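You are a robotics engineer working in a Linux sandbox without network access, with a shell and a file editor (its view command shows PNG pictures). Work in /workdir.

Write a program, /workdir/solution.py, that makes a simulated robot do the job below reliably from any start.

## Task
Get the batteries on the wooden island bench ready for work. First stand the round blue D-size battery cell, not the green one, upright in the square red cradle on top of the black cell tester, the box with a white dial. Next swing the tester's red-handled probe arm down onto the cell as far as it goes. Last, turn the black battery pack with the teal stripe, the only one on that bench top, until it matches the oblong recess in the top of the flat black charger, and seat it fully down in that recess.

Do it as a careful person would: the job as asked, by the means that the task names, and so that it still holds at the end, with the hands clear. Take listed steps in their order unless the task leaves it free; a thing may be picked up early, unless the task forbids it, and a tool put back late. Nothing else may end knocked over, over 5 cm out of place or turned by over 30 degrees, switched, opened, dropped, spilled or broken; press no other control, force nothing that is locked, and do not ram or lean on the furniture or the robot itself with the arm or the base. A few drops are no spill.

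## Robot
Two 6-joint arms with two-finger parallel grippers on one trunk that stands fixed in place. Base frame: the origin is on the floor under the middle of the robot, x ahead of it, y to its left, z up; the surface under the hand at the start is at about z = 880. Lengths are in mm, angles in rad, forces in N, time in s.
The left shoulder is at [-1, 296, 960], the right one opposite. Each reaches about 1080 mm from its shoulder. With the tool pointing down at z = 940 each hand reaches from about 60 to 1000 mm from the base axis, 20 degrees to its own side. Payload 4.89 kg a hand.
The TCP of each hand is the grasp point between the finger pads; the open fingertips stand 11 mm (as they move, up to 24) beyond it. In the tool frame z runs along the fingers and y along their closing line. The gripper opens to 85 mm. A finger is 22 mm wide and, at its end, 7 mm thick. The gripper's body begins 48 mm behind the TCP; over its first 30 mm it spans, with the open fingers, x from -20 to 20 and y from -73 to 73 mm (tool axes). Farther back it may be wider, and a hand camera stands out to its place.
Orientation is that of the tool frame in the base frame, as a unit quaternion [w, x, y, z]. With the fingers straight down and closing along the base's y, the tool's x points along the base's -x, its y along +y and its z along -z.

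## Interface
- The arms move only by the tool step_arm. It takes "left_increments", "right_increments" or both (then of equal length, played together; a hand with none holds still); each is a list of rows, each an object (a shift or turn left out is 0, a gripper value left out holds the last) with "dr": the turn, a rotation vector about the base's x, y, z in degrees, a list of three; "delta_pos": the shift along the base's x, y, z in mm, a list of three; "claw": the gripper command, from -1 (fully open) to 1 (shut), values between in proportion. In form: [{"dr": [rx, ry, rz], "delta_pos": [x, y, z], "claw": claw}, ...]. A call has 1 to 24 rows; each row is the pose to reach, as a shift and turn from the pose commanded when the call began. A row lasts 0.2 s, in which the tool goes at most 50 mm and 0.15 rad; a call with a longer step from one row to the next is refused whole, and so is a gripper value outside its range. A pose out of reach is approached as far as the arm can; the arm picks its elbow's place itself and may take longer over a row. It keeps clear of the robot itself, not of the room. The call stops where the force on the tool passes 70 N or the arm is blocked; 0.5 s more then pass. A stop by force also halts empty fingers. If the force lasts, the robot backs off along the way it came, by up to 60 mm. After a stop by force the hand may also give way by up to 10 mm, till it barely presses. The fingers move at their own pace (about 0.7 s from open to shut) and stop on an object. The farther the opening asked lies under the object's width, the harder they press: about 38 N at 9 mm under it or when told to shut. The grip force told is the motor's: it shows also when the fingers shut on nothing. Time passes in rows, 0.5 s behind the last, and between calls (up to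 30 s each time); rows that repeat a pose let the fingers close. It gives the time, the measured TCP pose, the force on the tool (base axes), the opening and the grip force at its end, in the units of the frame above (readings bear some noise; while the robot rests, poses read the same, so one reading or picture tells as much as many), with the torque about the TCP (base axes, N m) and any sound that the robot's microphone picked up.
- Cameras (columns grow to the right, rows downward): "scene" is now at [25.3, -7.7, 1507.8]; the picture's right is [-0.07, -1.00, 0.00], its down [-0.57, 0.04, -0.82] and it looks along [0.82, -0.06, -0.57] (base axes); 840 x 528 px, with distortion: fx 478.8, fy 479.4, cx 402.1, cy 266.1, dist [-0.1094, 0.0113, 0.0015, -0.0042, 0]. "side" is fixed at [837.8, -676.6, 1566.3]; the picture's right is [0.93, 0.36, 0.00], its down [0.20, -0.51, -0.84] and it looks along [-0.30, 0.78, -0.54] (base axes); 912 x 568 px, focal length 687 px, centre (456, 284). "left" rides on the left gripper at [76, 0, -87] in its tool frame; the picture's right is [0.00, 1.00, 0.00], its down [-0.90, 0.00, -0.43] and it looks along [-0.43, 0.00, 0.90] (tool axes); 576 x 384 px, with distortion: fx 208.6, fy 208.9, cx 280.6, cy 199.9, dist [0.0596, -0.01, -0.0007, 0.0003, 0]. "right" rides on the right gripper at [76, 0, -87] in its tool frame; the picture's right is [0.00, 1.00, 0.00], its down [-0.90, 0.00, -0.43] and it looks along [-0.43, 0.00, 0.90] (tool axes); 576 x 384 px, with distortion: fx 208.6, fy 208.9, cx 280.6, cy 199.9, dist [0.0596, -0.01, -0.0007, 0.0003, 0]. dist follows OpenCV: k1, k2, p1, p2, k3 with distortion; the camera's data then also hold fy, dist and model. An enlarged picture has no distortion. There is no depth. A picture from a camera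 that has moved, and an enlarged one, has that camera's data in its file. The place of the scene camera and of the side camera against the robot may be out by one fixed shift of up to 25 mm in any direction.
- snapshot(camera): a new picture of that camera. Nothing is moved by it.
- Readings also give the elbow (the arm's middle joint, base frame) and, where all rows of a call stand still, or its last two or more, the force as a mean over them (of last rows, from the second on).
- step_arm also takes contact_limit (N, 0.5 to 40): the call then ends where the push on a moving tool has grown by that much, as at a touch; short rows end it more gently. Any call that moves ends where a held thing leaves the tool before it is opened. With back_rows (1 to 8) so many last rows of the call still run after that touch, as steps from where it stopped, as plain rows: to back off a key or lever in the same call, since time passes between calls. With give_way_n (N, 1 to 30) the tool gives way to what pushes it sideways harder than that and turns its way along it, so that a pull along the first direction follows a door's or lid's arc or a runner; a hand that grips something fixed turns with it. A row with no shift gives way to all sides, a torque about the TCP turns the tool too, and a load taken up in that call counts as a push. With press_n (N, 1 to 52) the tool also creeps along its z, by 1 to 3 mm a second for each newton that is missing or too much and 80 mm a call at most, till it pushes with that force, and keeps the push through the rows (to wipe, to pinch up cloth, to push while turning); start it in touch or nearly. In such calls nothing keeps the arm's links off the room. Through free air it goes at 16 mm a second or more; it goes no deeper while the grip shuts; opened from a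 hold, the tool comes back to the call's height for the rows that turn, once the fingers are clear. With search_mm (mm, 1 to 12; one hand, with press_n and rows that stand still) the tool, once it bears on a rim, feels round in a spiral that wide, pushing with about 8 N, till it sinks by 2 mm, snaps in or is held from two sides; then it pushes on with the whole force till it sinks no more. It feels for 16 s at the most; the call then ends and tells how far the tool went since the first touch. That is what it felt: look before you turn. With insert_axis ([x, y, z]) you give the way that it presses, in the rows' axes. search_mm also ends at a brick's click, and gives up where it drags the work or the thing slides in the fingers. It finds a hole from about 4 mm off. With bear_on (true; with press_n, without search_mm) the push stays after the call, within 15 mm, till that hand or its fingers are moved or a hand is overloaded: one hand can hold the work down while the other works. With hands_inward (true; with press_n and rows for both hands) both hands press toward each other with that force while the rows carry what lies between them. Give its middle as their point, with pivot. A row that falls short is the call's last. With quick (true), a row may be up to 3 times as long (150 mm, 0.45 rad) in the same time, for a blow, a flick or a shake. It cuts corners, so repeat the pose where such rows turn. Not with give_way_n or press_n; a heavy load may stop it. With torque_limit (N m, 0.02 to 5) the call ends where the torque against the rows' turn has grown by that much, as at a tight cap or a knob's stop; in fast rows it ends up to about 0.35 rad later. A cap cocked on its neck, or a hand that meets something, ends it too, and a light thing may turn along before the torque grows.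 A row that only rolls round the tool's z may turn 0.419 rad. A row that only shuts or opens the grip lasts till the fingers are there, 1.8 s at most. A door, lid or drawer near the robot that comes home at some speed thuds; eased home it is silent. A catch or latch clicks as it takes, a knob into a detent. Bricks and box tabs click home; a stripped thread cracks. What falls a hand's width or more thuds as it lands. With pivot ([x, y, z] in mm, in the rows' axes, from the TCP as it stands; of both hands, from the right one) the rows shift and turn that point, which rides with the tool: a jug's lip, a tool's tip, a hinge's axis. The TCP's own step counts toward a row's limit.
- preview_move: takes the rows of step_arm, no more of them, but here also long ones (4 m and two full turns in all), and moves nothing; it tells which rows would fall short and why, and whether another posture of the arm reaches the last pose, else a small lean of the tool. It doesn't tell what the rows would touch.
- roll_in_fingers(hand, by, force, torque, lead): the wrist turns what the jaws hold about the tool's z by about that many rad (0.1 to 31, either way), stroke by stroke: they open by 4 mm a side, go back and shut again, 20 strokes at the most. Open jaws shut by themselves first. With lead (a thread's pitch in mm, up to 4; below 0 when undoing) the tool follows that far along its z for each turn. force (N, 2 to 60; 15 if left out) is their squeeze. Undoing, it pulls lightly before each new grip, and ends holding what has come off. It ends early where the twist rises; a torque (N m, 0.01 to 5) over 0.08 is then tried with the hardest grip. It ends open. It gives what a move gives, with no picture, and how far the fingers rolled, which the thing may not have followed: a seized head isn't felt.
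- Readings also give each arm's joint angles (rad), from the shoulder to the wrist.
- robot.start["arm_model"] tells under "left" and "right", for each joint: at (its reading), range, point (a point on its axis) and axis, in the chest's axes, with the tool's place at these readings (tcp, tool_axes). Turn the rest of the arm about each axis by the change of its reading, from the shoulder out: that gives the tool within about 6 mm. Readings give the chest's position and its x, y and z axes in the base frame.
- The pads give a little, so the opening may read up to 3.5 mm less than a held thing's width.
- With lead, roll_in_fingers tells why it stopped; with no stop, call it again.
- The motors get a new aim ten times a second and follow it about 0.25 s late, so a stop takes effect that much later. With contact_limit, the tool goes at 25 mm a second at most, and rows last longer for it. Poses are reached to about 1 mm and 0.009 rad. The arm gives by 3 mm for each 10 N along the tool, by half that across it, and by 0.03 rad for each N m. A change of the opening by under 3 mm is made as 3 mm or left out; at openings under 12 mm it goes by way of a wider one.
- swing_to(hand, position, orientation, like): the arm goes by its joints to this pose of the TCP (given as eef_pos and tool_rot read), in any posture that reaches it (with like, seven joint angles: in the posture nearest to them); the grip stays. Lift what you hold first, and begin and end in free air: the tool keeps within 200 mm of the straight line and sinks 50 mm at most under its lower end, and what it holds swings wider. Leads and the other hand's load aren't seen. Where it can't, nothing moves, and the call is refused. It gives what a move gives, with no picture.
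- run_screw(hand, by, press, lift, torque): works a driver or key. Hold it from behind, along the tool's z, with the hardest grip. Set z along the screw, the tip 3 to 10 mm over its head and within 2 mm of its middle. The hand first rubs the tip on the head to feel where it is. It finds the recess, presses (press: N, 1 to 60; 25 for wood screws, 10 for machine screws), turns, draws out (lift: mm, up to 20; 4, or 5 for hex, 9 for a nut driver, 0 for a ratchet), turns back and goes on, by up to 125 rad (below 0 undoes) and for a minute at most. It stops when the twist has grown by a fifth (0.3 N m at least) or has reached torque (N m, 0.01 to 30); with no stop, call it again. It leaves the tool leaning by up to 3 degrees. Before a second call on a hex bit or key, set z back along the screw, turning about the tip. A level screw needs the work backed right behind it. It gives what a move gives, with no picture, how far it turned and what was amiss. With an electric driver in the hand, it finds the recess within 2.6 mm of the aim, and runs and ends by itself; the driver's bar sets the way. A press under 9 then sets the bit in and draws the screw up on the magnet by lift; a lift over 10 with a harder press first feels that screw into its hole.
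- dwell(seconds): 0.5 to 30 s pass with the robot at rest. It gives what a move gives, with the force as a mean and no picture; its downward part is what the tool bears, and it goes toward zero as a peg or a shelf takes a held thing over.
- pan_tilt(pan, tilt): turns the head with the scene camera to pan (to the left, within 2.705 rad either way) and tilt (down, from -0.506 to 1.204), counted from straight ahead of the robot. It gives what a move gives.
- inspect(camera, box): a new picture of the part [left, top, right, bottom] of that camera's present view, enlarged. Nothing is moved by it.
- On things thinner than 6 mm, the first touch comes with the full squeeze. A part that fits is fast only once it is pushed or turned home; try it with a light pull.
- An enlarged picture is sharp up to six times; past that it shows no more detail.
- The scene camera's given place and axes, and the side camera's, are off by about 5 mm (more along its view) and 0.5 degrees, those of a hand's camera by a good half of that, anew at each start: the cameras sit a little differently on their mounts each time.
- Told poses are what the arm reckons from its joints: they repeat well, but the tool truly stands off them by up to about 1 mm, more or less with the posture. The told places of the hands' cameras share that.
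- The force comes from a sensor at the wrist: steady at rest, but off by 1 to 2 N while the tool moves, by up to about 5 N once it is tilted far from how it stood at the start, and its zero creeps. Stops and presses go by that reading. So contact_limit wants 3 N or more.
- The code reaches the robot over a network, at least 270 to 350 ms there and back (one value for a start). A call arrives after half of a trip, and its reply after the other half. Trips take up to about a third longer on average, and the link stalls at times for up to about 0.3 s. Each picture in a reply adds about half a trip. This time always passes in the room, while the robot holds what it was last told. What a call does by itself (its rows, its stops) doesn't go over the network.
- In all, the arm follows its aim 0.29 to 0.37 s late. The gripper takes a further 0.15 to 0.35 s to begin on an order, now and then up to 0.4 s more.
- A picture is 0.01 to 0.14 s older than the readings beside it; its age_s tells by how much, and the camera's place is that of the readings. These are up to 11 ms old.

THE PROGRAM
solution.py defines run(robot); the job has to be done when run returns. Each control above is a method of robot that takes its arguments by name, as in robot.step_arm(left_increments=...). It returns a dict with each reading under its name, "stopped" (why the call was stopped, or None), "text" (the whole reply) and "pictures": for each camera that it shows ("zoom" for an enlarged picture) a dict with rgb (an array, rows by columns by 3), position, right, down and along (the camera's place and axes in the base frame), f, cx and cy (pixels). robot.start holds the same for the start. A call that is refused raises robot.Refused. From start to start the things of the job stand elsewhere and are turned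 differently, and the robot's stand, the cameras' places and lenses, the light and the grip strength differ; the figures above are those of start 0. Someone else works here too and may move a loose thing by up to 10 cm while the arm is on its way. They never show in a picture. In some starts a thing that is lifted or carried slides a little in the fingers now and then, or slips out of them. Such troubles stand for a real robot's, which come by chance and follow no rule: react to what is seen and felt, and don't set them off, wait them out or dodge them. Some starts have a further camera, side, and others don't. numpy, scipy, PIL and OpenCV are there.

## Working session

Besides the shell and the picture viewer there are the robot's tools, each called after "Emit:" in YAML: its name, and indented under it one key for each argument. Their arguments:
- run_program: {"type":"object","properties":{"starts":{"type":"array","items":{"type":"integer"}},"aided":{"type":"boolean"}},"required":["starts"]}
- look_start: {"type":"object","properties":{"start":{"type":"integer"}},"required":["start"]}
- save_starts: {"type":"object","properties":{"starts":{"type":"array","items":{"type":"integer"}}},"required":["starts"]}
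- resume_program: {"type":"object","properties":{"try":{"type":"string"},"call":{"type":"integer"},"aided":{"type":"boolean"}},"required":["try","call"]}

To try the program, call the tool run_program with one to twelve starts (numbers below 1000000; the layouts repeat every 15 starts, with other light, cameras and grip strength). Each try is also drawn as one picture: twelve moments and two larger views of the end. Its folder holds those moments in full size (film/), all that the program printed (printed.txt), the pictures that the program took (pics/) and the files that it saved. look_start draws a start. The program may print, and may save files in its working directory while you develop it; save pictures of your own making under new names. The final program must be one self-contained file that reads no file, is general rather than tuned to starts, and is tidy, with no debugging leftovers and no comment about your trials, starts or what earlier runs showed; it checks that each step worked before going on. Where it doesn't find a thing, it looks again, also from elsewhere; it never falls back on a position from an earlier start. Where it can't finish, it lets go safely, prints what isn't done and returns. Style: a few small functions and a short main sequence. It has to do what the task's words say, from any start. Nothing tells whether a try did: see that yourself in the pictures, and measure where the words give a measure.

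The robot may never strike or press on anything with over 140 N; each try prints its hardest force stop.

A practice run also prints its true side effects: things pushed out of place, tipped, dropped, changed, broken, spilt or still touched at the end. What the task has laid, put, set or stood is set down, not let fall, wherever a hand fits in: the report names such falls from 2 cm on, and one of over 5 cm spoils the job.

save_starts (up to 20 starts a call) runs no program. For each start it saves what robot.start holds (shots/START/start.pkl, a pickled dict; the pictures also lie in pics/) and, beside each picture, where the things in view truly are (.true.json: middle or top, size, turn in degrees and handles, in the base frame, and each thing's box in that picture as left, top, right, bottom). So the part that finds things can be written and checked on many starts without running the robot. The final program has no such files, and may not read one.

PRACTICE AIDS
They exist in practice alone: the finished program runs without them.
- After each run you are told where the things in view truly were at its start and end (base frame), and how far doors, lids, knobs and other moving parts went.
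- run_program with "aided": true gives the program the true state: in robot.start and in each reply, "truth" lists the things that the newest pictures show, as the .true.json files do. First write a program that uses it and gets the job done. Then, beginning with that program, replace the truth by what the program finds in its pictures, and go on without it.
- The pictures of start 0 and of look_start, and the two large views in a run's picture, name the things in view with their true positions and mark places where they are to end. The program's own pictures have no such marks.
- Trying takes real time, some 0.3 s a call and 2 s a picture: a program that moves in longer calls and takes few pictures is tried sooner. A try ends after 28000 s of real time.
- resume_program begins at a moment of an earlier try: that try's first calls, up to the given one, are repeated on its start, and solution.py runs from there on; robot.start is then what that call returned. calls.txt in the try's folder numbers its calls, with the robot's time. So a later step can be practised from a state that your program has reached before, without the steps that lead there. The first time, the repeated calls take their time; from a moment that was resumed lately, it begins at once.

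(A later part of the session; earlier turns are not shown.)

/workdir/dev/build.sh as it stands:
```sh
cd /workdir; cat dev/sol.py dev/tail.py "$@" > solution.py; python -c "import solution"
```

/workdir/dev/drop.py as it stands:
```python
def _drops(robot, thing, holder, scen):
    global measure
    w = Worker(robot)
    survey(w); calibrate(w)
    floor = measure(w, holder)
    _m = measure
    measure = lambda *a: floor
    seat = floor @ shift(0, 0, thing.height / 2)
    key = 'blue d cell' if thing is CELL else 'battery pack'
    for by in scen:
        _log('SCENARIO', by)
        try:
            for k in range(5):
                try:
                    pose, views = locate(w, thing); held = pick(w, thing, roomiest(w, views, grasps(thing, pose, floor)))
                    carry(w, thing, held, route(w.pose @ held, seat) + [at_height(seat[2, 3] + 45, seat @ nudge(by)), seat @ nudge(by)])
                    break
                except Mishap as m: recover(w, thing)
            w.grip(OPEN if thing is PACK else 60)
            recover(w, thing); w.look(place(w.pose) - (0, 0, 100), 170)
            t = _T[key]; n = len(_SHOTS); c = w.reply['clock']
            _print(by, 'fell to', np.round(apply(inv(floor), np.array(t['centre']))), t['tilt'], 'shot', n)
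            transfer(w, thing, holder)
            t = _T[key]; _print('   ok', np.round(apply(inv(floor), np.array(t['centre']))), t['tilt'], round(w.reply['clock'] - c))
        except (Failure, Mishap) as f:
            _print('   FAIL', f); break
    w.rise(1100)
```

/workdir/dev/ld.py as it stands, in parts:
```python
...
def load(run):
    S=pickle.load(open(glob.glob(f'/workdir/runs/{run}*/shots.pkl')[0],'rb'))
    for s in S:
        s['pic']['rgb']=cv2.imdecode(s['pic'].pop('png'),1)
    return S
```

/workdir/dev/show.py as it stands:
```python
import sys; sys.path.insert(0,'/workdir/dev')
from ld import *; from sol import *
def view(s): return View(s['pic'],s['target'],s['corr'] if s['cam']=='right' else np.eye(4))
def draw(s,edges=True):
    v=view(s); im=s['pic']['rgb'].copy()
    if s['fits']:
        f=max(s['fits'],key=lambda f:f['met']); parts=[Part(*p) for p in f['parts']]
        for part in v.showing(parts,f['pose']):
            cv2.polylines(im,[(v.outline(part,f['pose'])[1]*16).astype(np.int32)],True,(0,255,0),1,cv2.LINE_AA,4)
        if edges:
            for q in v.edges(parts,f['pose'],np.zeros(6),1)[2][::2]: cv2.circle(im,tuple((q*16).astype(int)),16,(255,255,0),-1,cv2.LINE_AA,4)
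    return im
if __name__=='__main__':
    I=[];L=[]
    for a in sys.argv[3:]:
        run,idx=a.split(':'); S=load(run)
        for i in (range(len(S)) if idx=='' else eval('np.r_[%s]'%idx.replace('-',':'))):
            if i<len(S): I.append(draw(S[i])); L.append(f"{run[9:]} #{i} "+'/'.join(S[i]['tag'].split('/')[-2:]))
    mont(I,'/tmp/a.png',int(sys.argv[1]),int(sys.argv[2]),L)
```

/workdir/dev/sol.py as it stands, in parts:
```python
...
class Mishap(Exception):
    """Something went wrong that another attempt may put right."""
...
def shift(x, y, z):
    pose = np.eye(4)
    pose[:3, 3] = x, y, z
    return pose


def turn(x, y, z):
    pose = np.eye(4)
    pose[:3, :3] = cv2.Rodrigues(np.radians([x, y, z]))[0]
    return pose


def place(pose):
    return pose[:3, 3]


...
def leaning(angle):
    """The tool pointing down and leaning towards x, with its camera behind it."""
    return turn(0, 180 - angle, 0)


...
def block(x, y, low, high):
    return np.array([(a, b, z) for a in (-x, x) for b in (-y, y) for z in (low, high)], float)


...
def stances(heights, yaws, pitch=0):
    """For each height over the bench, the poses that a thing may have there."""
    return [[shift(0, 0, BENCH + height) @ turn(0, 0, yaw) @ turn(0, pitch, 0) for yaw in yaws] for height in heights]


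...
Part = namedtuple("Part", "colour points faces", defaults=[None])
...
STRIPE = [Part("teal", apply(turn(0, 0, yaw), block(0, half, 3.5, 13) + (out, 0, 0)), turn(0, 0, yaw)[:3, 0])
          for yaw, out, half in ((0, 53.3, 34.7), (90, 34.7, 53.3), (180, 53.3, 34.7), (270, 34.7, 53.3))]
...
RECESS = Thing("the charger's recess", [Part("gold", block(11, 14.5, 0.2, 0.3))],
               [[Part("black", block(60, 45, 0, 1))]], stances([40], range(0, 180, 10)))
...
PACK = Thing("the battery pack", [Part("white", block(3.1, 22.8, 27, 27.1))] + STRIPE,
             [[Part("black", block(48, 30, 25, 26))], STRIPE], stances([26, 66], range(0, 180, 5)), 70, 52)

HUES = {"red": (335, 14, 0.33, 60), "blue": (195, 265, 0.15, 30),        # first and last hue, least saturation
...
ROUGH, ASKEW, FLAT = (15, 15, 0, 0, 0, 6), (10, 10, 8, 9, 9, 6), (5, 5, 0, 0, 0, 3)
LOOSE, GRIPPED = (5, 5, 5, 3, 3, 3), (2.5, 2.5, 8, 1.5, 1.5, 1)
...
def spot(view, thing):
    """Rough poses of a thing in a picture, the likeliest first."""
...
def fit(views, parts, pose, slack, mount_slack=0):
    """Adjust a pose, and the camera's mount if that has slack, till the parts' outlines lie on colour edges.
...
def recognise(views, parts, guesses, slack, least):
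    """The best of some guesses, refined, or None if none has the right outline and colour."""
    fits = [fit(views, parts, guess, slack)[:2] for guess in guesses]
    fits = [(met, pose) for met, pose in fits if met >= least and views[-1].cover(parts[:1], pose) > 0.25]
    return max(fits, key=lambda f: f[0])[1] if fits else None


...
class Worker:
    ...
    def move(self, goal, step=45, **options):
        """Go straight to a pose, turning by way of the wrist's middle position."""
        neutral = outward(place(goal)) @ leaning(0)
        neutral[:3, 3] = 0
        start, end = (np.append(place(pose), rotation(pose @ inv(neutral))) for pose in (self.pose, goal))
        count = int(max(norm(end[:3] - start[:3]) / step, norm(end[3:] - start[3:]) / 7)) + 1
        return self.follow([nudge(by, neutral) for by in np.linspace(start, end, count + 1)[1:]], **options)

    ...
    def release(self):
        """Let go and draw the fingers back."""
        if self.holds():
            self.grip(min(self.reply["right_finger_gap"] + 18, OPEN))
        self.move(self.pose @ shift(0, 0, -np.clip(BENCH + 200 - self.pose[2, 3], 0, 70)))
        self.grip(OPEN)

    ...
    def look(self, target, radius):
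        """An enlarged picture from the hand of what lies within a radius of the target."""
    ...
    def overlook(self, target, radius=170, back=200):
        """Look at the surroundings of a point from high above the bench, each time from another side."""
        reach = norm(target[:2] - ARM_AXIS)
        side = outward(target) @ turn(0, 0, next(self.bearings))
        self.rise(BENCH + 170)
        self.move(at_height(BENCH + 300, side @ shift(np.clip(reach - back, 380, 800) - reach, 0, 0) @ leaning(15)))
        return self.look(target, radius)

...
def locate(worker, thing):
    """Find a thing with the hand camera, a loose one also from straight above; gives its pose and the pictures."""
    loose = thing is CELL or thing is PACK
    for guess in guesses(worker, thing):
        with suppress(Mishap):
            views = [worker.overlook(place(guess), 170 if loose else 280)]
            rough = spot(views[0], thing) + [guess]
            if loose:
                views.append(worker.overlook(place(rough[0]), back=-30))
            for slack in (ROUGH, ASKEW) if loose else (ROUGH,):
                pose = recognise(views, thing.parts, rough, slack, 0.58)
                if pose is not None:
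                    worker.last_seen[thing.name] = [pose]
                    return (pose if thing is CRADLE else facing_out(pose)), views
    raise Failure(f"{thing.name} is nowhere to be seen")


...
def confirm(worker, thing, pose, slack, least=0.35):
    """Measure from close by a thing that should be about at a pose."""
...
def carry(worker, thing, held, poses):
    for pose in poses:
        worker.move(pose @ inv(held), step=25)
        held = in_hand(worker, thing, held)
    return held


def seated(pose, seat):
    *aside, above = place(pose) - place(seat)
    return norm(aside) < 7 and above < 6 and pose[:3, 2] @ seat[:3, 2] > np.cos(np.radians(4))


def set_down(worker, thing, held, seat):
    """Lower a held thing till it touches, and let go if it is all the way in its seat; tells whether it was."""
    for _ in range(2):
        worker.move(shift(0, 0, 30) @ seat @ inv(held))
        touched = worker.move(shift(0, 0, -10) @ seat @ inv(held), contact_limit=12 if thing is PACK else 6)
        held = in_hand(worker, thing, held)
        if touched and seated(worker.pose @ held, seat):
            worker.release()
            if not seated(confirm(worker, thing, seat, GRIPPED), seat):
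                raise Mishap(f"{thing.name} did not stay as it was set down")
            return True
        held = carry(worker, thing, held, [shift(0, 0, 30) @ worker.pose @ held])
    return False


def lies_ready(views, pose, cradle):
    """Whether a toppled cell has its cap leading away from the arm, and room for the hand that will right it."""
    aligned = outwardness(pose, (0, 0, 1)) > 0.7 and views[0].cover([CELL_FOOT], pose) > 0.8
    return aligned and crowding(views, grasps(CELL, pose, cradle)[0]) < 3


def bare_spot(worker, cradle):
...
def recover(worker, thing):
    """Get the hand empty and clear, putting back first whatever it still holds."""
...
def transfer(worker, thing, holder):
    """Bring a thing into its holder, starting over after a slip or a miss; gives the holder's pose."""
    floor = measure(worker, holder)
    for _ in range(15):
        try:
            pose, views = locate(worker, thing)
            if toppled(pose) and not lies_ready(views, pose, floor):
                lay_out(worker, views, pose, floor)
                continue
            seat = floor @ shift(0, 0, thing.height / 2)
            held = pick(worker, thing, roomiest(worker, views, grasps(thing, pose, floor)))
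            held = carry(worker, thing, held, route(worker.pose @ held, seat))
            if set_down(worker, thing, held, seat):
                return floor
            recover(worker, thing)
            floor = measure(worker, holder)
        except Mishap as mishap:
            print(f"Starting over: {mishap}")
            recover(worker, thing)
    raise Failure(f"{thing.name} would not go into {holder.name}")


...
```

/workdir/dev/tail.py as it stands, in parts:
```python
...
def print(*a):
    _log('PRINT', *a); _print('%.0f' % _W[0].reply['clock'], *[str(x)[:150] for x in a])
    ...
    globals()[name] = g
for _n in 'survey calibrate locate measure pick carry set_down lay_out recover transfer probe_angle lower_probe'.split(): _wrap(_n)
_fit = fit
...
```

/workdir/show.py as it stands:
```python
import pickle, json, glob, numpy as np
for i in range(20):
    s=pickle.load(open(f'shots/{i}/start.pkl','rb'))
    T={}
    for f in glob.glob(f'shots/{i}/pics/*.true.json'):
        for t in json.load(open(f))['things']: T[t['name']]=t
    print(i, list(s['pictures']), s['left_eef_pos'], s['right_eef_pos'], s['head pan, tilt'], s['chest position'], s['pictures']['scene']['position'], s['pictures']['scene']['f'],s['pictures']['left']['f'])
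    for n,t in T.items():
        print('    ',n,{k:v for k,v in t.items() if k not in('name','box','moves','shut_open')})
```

View /tmp/a.png

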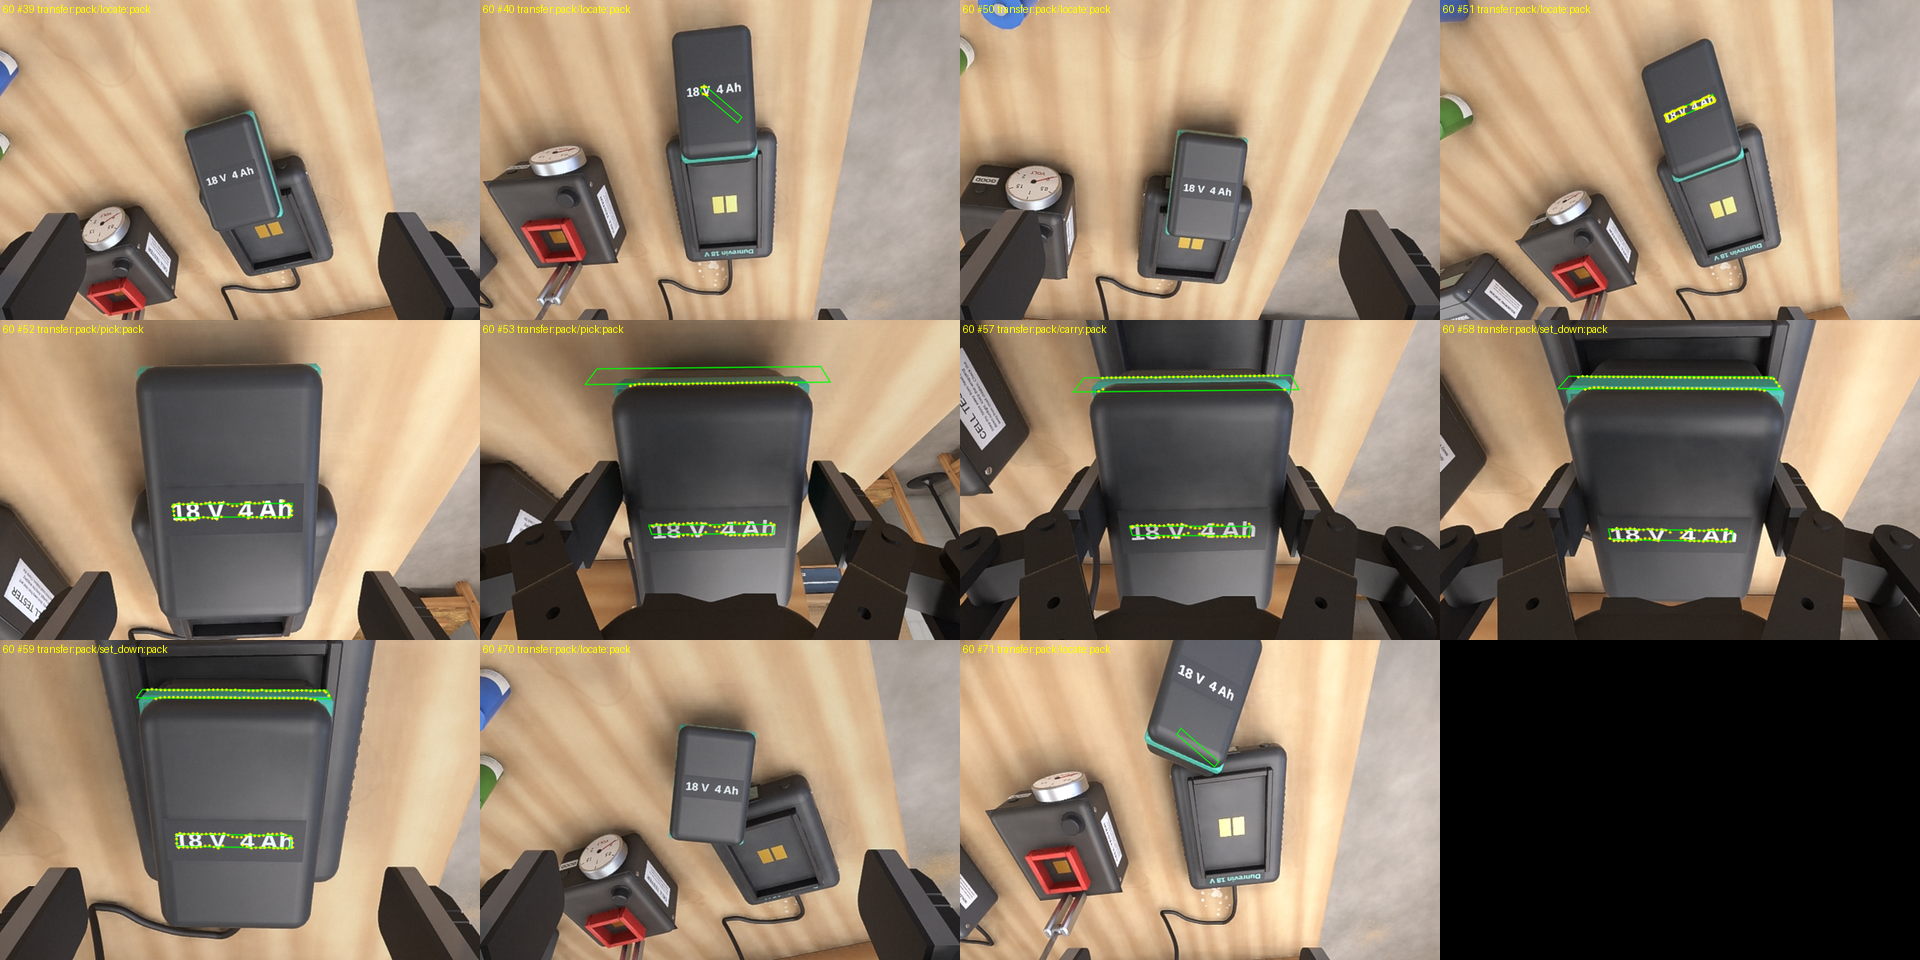

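```bash
cd /workdir; python - <<'E'
s=open('dev/sol.py').read()
s=s.replace('''             [[Part("black", block(48, 30, 25, 26))], STRIPE], stances([26, 66], range(0, 180, 5)), 70, 52)''','''             [[Part("black", block(48, 30, 25, 26))], STRIPE],
             stances([26, 66], range(0, 180, 5)) + stances([48], range(0, 360, 10), 28), 70, 52)''')
s=s.replace('''            worker.release()
            if not seated(confirm(worker, thing, seat, GRIPPED), seat):
                raise Mishap(f"{thing.name} did not stay as it was set down")
            return True
        held = carry(worker, thing, held, [shift(0, 0, 30) @ worker.pose @ held])
    return False
''','''            worker.release()
            return True
        held = carry(worker, thing, held, [shift(0, 0, 30) @ worker.pose @ held])
    return False


def rests_in(worker, thing, seat):
    """Whether a thing sits level and fully down in its seat, seen from ahead and from a corner."""
    views = [worker.look(place(seat), 75)]
    worker.move(seat @ turn(0, 0, 50) @ shift(-60, 0, 120) @ leaning(20))
    views.append(worker.look(place(seat), 75))
    pose = recognise(views, thing.parts, [seat], LOOSE, 0.4)
    return pose is not None and seated(pose, seat)
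''')
s=s.replace("            if set_down(worker, thing, held, seat):\n                return floor","            if set_down(worker, thing, held, seat) and rests_in(worker, thing, seat):\n                return floor")
open('dev/sol.py','w').write(s)
t=open('dev/tail.py').read()
t=t.replace("carry set_down lay_out","carry set_down rests_in lay_out")
open('dev/tail.py','w').write(t)
t=open('dev/drop.py').read()
t=t.replace("recover(w, thing); w.look(place(w.pose) - (0, 0, 100), 170)","recover(w, thing); ok = rests_in(w, thing, seat); w.look(place(w.pose) - (0, 0, 100), 170)").replace("'shot', n)","'shot', n, 'rests', ok)")
open('dev/drop.py','w').write(t)
E
cat > /tmp/x2.py <<'E'
def _run(robot):
    _drops(robot, PACK, RECESS, [(-105,0,40,0,0,0), (6,0,30,0,0,0), (-90,-30,40,0,0,-20), (-6,0,30,0,0,0)])
E
sh dev/build.sh dev/drop.py /tmp/x2.py
cat > /tmp/t2.py <<'E'
import sys,time; sys.path.insert(0,'/workdir/dev')
from show import *
S=load('017_start60')
for i in (40,42,45,47,51,71,73):
    V=[view(S[i-1]),view(S[i])]; t0=time.time()
    rough=spot(V[0],PACK); t=S[i]['T']['battery pack']
    print(i,len(rough),round(time.time()-t0,1),end=' ')
    for slack in (ROUGH,ASKEW):
        F=[fit(V,PACK.parts,g,slack)[:2] for g in rough]
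        print([(round(m,2),np.round(place(p)-t['centre']).tolist(),round(np.degrees(np.arccos(p[2,2])))) for m,p in F],end=' ')
    print(t['tilt'])
E
python /tmp/t2.py
```

```text
40 1 0.1 [(np.float64(0.93), [-2.0, -3.0, -2.0], 28)] [(np.float64(0.92), [-4.0, -1.0, -2.0], 27)] 33
42 0 0.1 [] [] 33
45 0 0.1 [] [] 33
47 1 0.2 [(np.float64(0.97), [-2.0, -3.0, -2.0], 28)] [(np.float64(0.96), [-4.0, -1.0, -1.0], 30)] 33
51 0 0.1 [] [] 33
71 0 0.1 [] [] 31
73 1 0.1 [(np.float64(0.94), [-2.0, -2.0, -1.0], 28)] [(np.float64(0.95), [-0.0, -2.0, -1.0], 31)] 31
```

```bash
cd /workdir; python - <<'E'
s=open('dev/sol.py').read()
s=s.replace('''                views.append(worker.overlook(place(rough[0]), back=-30))
''','''                views.append(worker.overlook(place(rough[0]), back=-30))
                rough += spot(views[1], thing)[:2]
''')
open('dev/sol.py','w').write(s)
E
sed -i 's/rough=spot(V\[0\],PACK)/rough=spot(V[0],PACK)+spot(V[1],PACK)/' /tmp/t2.py; python /tmp/t2.py | cut -c1-150; sh dev/build.sh dev/drop.py /tmp/x2.py
```

```text
40 1 0.3 [(np.float64(0.93), [-2.0, -3.0, -2.0], 28)] [(np.float64(0.92), [-4.0, -1.0, -2.0], 27)] 33
42 0 0.3 [] [] 33
45 0 0.3 [] [] 33
47 1 0.3 [(np.float64(0.97), [-2.0, -3.0, -2.0], 28)] [(np.float64(0.96), [-4.0, -1.0, -1.0], 30)] 33
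51 0 0.4 [] [] 33
71 1 0.3 [(np.float64(0.91), [-2.0, -2.0, -1.0], 28)] [(np.float64(0.92), [1.0, -2.0, -1.0], 34)] 31
73 2 0.4 [(np.float64(0.94), [-2.0, -2.0, -1.0], 28), (np.float64(0.94), [-2.0, -2.0, -1.0], 28)] [(np.float64(0.95), [-0.0, -2.0, -1.0], 31), (np.flo
```

Emit:
run_program:
  starts: [60,68,69,71]
  aided: true

```text
start 60: the program ran to its end; ended at 346 s after 253 calls; force stops 0; side effects: cell tester probe was not taken as far as it goes; picture: runs/018_start60/film.png
truly, at the start (base frame, mm): blue d cell middle [610.0, -211.0, 910.0], turned -36.0 degrees; cell tester cradle top [824.0, -25.0, 955.0], turned -45.0 degrees; cell tester probe middle [853.0, 4.0, 1100.0], turned to 0.0 degrees (shut 0.0, open 90.0); battery pack middle [525.0, -97.0, 906.0], turned -172.0 degrees; charger dock top [677.0, 111.0, 920.0], turned -45.0 degrees
truly, at the end (base frame, mm): blue d cell middle [610.0, -211.0, 910.0], turned -36.0 degrees; cell tester cradle top [824.0, -25.0, 955.0], turned -45.0 degrees; cell tester probe middle [853.0, 4.0, 1100.0], turned to 0.0 degrees (shut 0.0, open 90.0); battery pack middle [676.0, 111.0, 946.0], turned 134.0 degrees; charger dock top [676.0, 111.0, 920.0], turned -45.0 degrees; cell test button middle [764.0, -35.0, 962.0], slid to -0.0 (shut 0.0, open 5.0); pack charger middle [682.0, 117.0, 906.0], turned -45.0 degrees; cell tester middle [812.0, -37.0, 952.0], turned -45.0 degrees; pack charger cord middle [835.0, 180.0, 919.0]; pack charger plug middle [902.0, 209.0, 1010.0], turned -45.0 degrees; green d cell middle [711.0, -208.0, 910.0], turned -45.0 degrees; soldering station middle [994.0, -166.0, 927.0], turned -45.0 degrees; trailer lamp board middle [810.0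, -307.0, 889.0], turned -45.0 degrees; soldering station switch middle [964.0, -246.0, 919.0], turned to -0.0 degrees (shut 0.0, open 50.0)
truly, parts that move: cell tester probe turns from 0 (shut) to 90 (open) degrees: 0 at the start, 0 to 0 on the way, 0 at the end; cell test button slides from 0 (shut) to 5 (open) mm: -0 at the start, -0 to -0 on the way, -0 at the end; batteries drawer slides from 0 (shut) to 336 (open) mm: 0 at the start, 0 to 0 on the way, 0 at the end; soldering station switch turns from 0 (shut) to 50 (open) degrees: -0 at the start, -0 to -0 on the way, -0 at the end
(-105, 0, 40, 0, 0, 0) fell to [-111.    4.   10.] 33 shot 24 rests False
   ok [ 2.  1. 26.] 0 43
(6, 0, 30, 0, 0, 0) fell to [ 6.  0. 32.] 7 shot 49 rests False
   ok [ 1.  1. 26.] 0 36
(-90, -30, 40, 0, 0, -20) fell to [-126.  -15.    5.] 24 shot 72 rests False
   ok [ 1.  1. 26.] 0 42
(-6, 0, 30, 0, 0, 0) fell to [-2.  2. 32.] 7 shot 96 rests False
   ok [ 1.  1. 26.] 0 35

start 68: the program ran to its end; ended at 373 s after 248 calls; force stops 0; side effects: cell tester probe was not taken as far as it goes; picture: runs/018_start68/film.png
truly, at the start (base frame, mm): blue d cell middle [827.0, -285.0, 910.0], turned -172.0 degrees; cell tester cradle top [788.0, -60.0, 955.0], turned -45.0 degrees; cell tester probe middle [817.0, -31.0, 1100.0], turned to 0.0 degrees (shut 0.0, open 90.0); battery pack middle [633.0, -156.0, 906.0], turned 95.0 degrees; charger dock top [641.0, 76.0, 920.0], turned -45.0 degrees
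truly, at the end (base frame, mm): blue d cell middle [827.0, -285.0, 910.0], turned -172.0 degrees; cell tester cradle top [788.0, -60.0, 955.0], turned -45.0 degrees; cell tester probe middle [817.0, -31.0, 1100.0], turned to 0.0 degrees (shut 0.0, open 90.0); battery pack middle [641.0, 76.0, 946.0], turned 135.0 degrees; charger dock top [642.0, 76.0, 920.0], turned -45.0 degrees; cell test button middle [728.0, -71.0, 962.0], slid to -0.0 (shut 0.0, open 5.0); pack charger middle [647.0, 81.0, 906.0], turned -45.0 degrees; cell tester middle [776.0, -72.0, 952.0], turned -45.0 degrees; pack charger cord middle [799.0, 145.0, 919.0]; pack charger plug middle [867.0, 174.0, 1010.0], turned -45.0 degrees; green d cell middle [675.0, -244.0, 910.0], turned -45.0 degrees; soldering station middle [958.0, -201.0, 927.0], turned -45.0 degrees; trailer lamp board middle [774.0, -343.0, 889.0], turned -45.0 degrees; soldering station switch middle [929.0, -282.0, 919.0], turned to -0.0 degrees (shut 0.0, open 50.0)
truly, parts that move: cell tester probe turns from 0 (shut) to 90 (open) degrees: 0 at the start, 0 to 0 on the way, 0 at the end; cell test button slides from 0 (shut) to 5 (open) mm: -0 at the start, -0 to -0 on the way, -0 at the end; soldering station switch turns from 0 (shut) to 50 (open) degrees: -0 at the start, -0 to -0 on the way, -0 at the end
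(-105, 0, 40, 0, 0, 0) fell to [-112.   -1.   10.] 33 shot 21 rests False
   ok [-0.  0. 26.] 0 59
(6, 0, 30, 0, 0, 0) fell to [ 4.  0. 32.] 7 shot 49 rests False
   ok [-0.  0. 26.] 0 40
(-90, -30, 40, 0, 0, -20) fell to [-143.  -66.  -14.] 0 shot 72 rests False
   ok [ 1.  1. 26.] 0 43
(-6, 0, 30, 0, 0, 0) fell to [-3.  0. 32.] 7 shot 95 rests False
   ok [ 1.  1. 26.] 0 40

start 69: the program ran to its end; ended at 360 s after 247 calls; force stops 0; side effects: cell tester probe was not taken as far as it goes; picture: runs/018_start69/film.png
truly, at the start (base frame, mm): blue d cell middle [629.0, 5.0, 910.0], turned 91.0 degrees; cell tester cradle top [859.0, 11.0, 955.0], turned -45.0 degrees; cell tester probe middle [888.0, 40.0, 1100.0], turned to 0.0 degrees (shut 0.0, open 90.0); battery pack middle [576.0, -88.0, 906.0], turned 119.0 degrees; charger dock top [712.0, 146.0, 920.0], turned -45.0 degrees
truly, at the end (base frame, mm): blue d cell middle [629.0, 5.0, 910.0], turned 91.0 degrees; cell tester cradle top [859.0, 11.0, 955.0], turned -45.0 degrees; cell tester probe middle [888.0, 40.0, 1100.0], turned to 0.0 degrees (shut 0.0, open 90.0); battery pack middle [711.0, 146.0, 946.0], turned 135.0 degrees; charger dock top [712.0, 146.0, 920.0], turned -45.0 degrees; cell test button middle [799.0, 0.0, 962.0], slid to -0.0 (shut 0.0, open 5.0); pack charger middle [718.0, 152.0, 906.0], turned -45.0 degrees; cell tester middle [847.0, -1.0, 952.0], turned -45.0 degrees; pack charger cord middle [870.0, 215.0, 919.0]; pack charger plug middle [937.0, 244.0, 1010.0], turned -45.0 degrees; green d cell middle [746.0, -173.0, 910.0], turned -45.0 degrees; soldering station middle [1029.0, -131.0, 927.0], turned -45.0 degrees; trailer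 lamp board middle [845.0, -272.0, 889.0], turned -45.0 degrees; soldering station switch middle [999.0, -211.0, 919.0], turned to -0.0 degrees (shut 0.0, open 50.0)
truly, parts that move: cell tester probe turns from 0 (shut) to 90 (open) degrees: 0 at the start, 0 to 0 on the way, 0 at the end; cell test button slides from 0 (shut) to 5 (open) mm: -0 at the start, -0 to -0 on the way, -0 at the end; batteries drawer slides from 0 (shut) to 336 (open) mm: 0 at the start, 0 to 0 on the way, 0 at the end; soldering station switch turns from 0 (shut) to 50 (open) degrees: -0 at the start, -0 to -0 on the way, -0 at the end
(-105, 0, 40, 0, 0, 0) fell to [-104.    1.   41.] 3 shot 24 rests False
   ok [ 1. -1. 26.] 0 39
(6, 0, 30, 0, 0, 0) fell to [ 4. -1. 32.] 7 shot 47 rests False
   ok [ 0. -0. 26.] 0 40
(-90, -30, 40, 0, 0, -20) fell to [-89. -30.  41.] 4 shot 70 rests False
   ok [ 0. -0. 26.] 0 41
(-6, 0, 30, 0, 0, 0) fell to [-5. -1. 32.] 7 shot 93 rests False
   ok [ 0. -0. 26.] 0 38

start 71: the program ran to its end; ended at 501 s after 334 calls; force stops 0; side effects: cell tester probe was not taken as far as it goes; picture: runs/018_start71/film.png
truly, at the start (base frame, mm): blue d cell middle [690.0, -283.0, 910.0], turned -36.0 degrees; cell tester cradle top [824.0, -25.0, 955.0], turned -45.0 degrees; cell tester probe middle [853.0, 4.0, 1100.0], turned to 0.0 degrees (shut 0.0, open 90.0); battery pack middle [566.0, -2.0, 906.0], turned 90.0 degrees; charger dock top [677.0, 111.0, 920.0], turned -45.0 degrees
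truly, at the end (base frame, mm): blue d cell middle [690.0, -283.0, 910.0], turned -36.0 degrees; cell tester cradle top [824.0, -25.0, 955.0], turned -45.0 degrees; cell tester probe middle [853.0, 4.0, 1100.0], turned to 0.0 degrees (shut 0.0, open 90.0); battery pack middle [677.0, 110.0, 946.0], turned 135.0 degrees; charger dock top [677.0, 111.0, 920.0], turned -45.0 degrees; cell test button middle [764.0, -35.0, 962.0], slid to -0.0 (shut 0.0, open 5.0); pack charger middle [683.0, 117.0, 906.0], turned -45.0 degrees; cell tester middle [812.0, -37.0, 952.0], turned -45.0 degrees; pack charger cord middle [835.0, 180.0, 919.0]; pack charger plug middle [902.0, 209.0, 1010.0], turned -45.0 degrees; green d cell middle [711.0, -208.0, 910.0], turned -45.0 degrees; soldering station middle [994.0, -166.0, 927.0], turned -45.0 degrees; trailer lamp board middle [810.0, -307.0, 889.0], turned -45.0 degrees; soldering station switch middle [964.0, -246.0, 919.0], turned to -0.0 degrees (shut 0.0, open 50.0)
truly, parts that move: cell tester probe turns from 0 (shut) to 90 (open) degrees: 0 at the start, 0 to 0 on the way, 0 at the end; cell test button slides from 0 (shut) to 5 (open) mm: -0 at the start, -0 to -0 on the way, -0 at the end; batteries drawer slides from 0 (shut) to 336 (open) mm: 0 at the start, 0 to 0 on the way, 0 at the end; soldering station switch turns from 0 (shut) to 50 (open) degrees: -0 at the start, -0 to -0 on the way, -0 at the end
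(-105, 0, 40, 0, 0, 0) fell to [-114.   -2.   10.] 32 shot 21 rests False
   ok [-0.  2. 26.] 0 60
(6, 0, 30, 0, 0, 0) fell to [ 5.  2. 32.] 7 shot 49 rests False
199 Starting over: stopped in row 2 (right hand): the held thing left the tool; the commanded pose is now the measured one
   ok [ 0.  1. 26.] 0 64
(-90, -30, 40, 0, 0, -20) fell to [-119.  -20.   10.] 31 shot 91 rests False
   ok [-0.  2. 26.] 0 42
(-6, 0, 30, 0, 0, 0) fell to [-3.  2. 32.] 7 shot 126 rests False
   ok [-0.  1. 26.] 0 38
```

```bash
cd /workdir; grep -h 'rests_in' runs/018_*/log.txt | awk '{print $2,$3,$6,$11,$15, $(NF)}' | sort -k6,6n -k5,5n | awk '$6<=7' | column -t | head -30
```

```text
bash: column: command not found
```

```bash
cd /workdir; grep -h 'rests_in' runs/018_*/log.txt | awk '$NF<=7{print "met",$6,"z",$11,"tilt",$15,"true",$(NF)}' | sort -k8,8n -k6,6n | paste - - 
```

```text
met 0.91 z 943.7 tilt 0.1) true 0	met 0.91 z 943.7 tilt 0.2) true 0
met 0.91 z 944.7 tilt 0.2) true 0	met 0.91 z 943.7 tilt 0.3) true 0
met 0.91 z 944.0 tilt 0.3) true 0	met 0.91 z 945.1 tilt 0.3) true 0
met 0.92 z 945.5 tilt 0.4) true 0	met 0.90 z 944.6 tilt 0.5) true 0
met 0.92 z 945.2 tilt 0.5) true 0	met 0.90 z 943.9 tilt 0.6) true 0
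met 0.91 z 944.0 tilt 0.6) true 0	met 0.91 z 944.1 tilt 0.7) true 0
met 0.91 z 944.2 tilt 0.7) true 0	met 0.91 z 944.6 tilt 0.7) true 0
met 0.91 z 944.6 tilt 0.8) true 0	met 0.91 z 945.3 tilt 0.8) true 0
met 0.07 z 951.1 tilt 2.0) true 0	met 0.03 z 948.4 tilt 1.7) true 3
met 0.10 z 953.0 tilt 2.0) true 4	met 0.92 z 950.9 tilt 5.3) true 7
met 0.89 z 951.9 tilt 5.5) true 7	met 0.89 z 950.0 tilt 5.7) true 7
met 0.89 z 951.1 tilt 5.7) true 7	met 0.91 z 949.9 tilt 6.7) true 7
met 0.89 z 950.8 tilt 6.9) true 7	met 0.89 z 951.1 tilt 6.9) true 7
met 0.89 z 950.1 tilt 7.0) true 7	
```

```bash
cd /workdir; sh dev/build.sh; cp dev/sol.py dev/sol_v2.py
```

```text
(no output)
```

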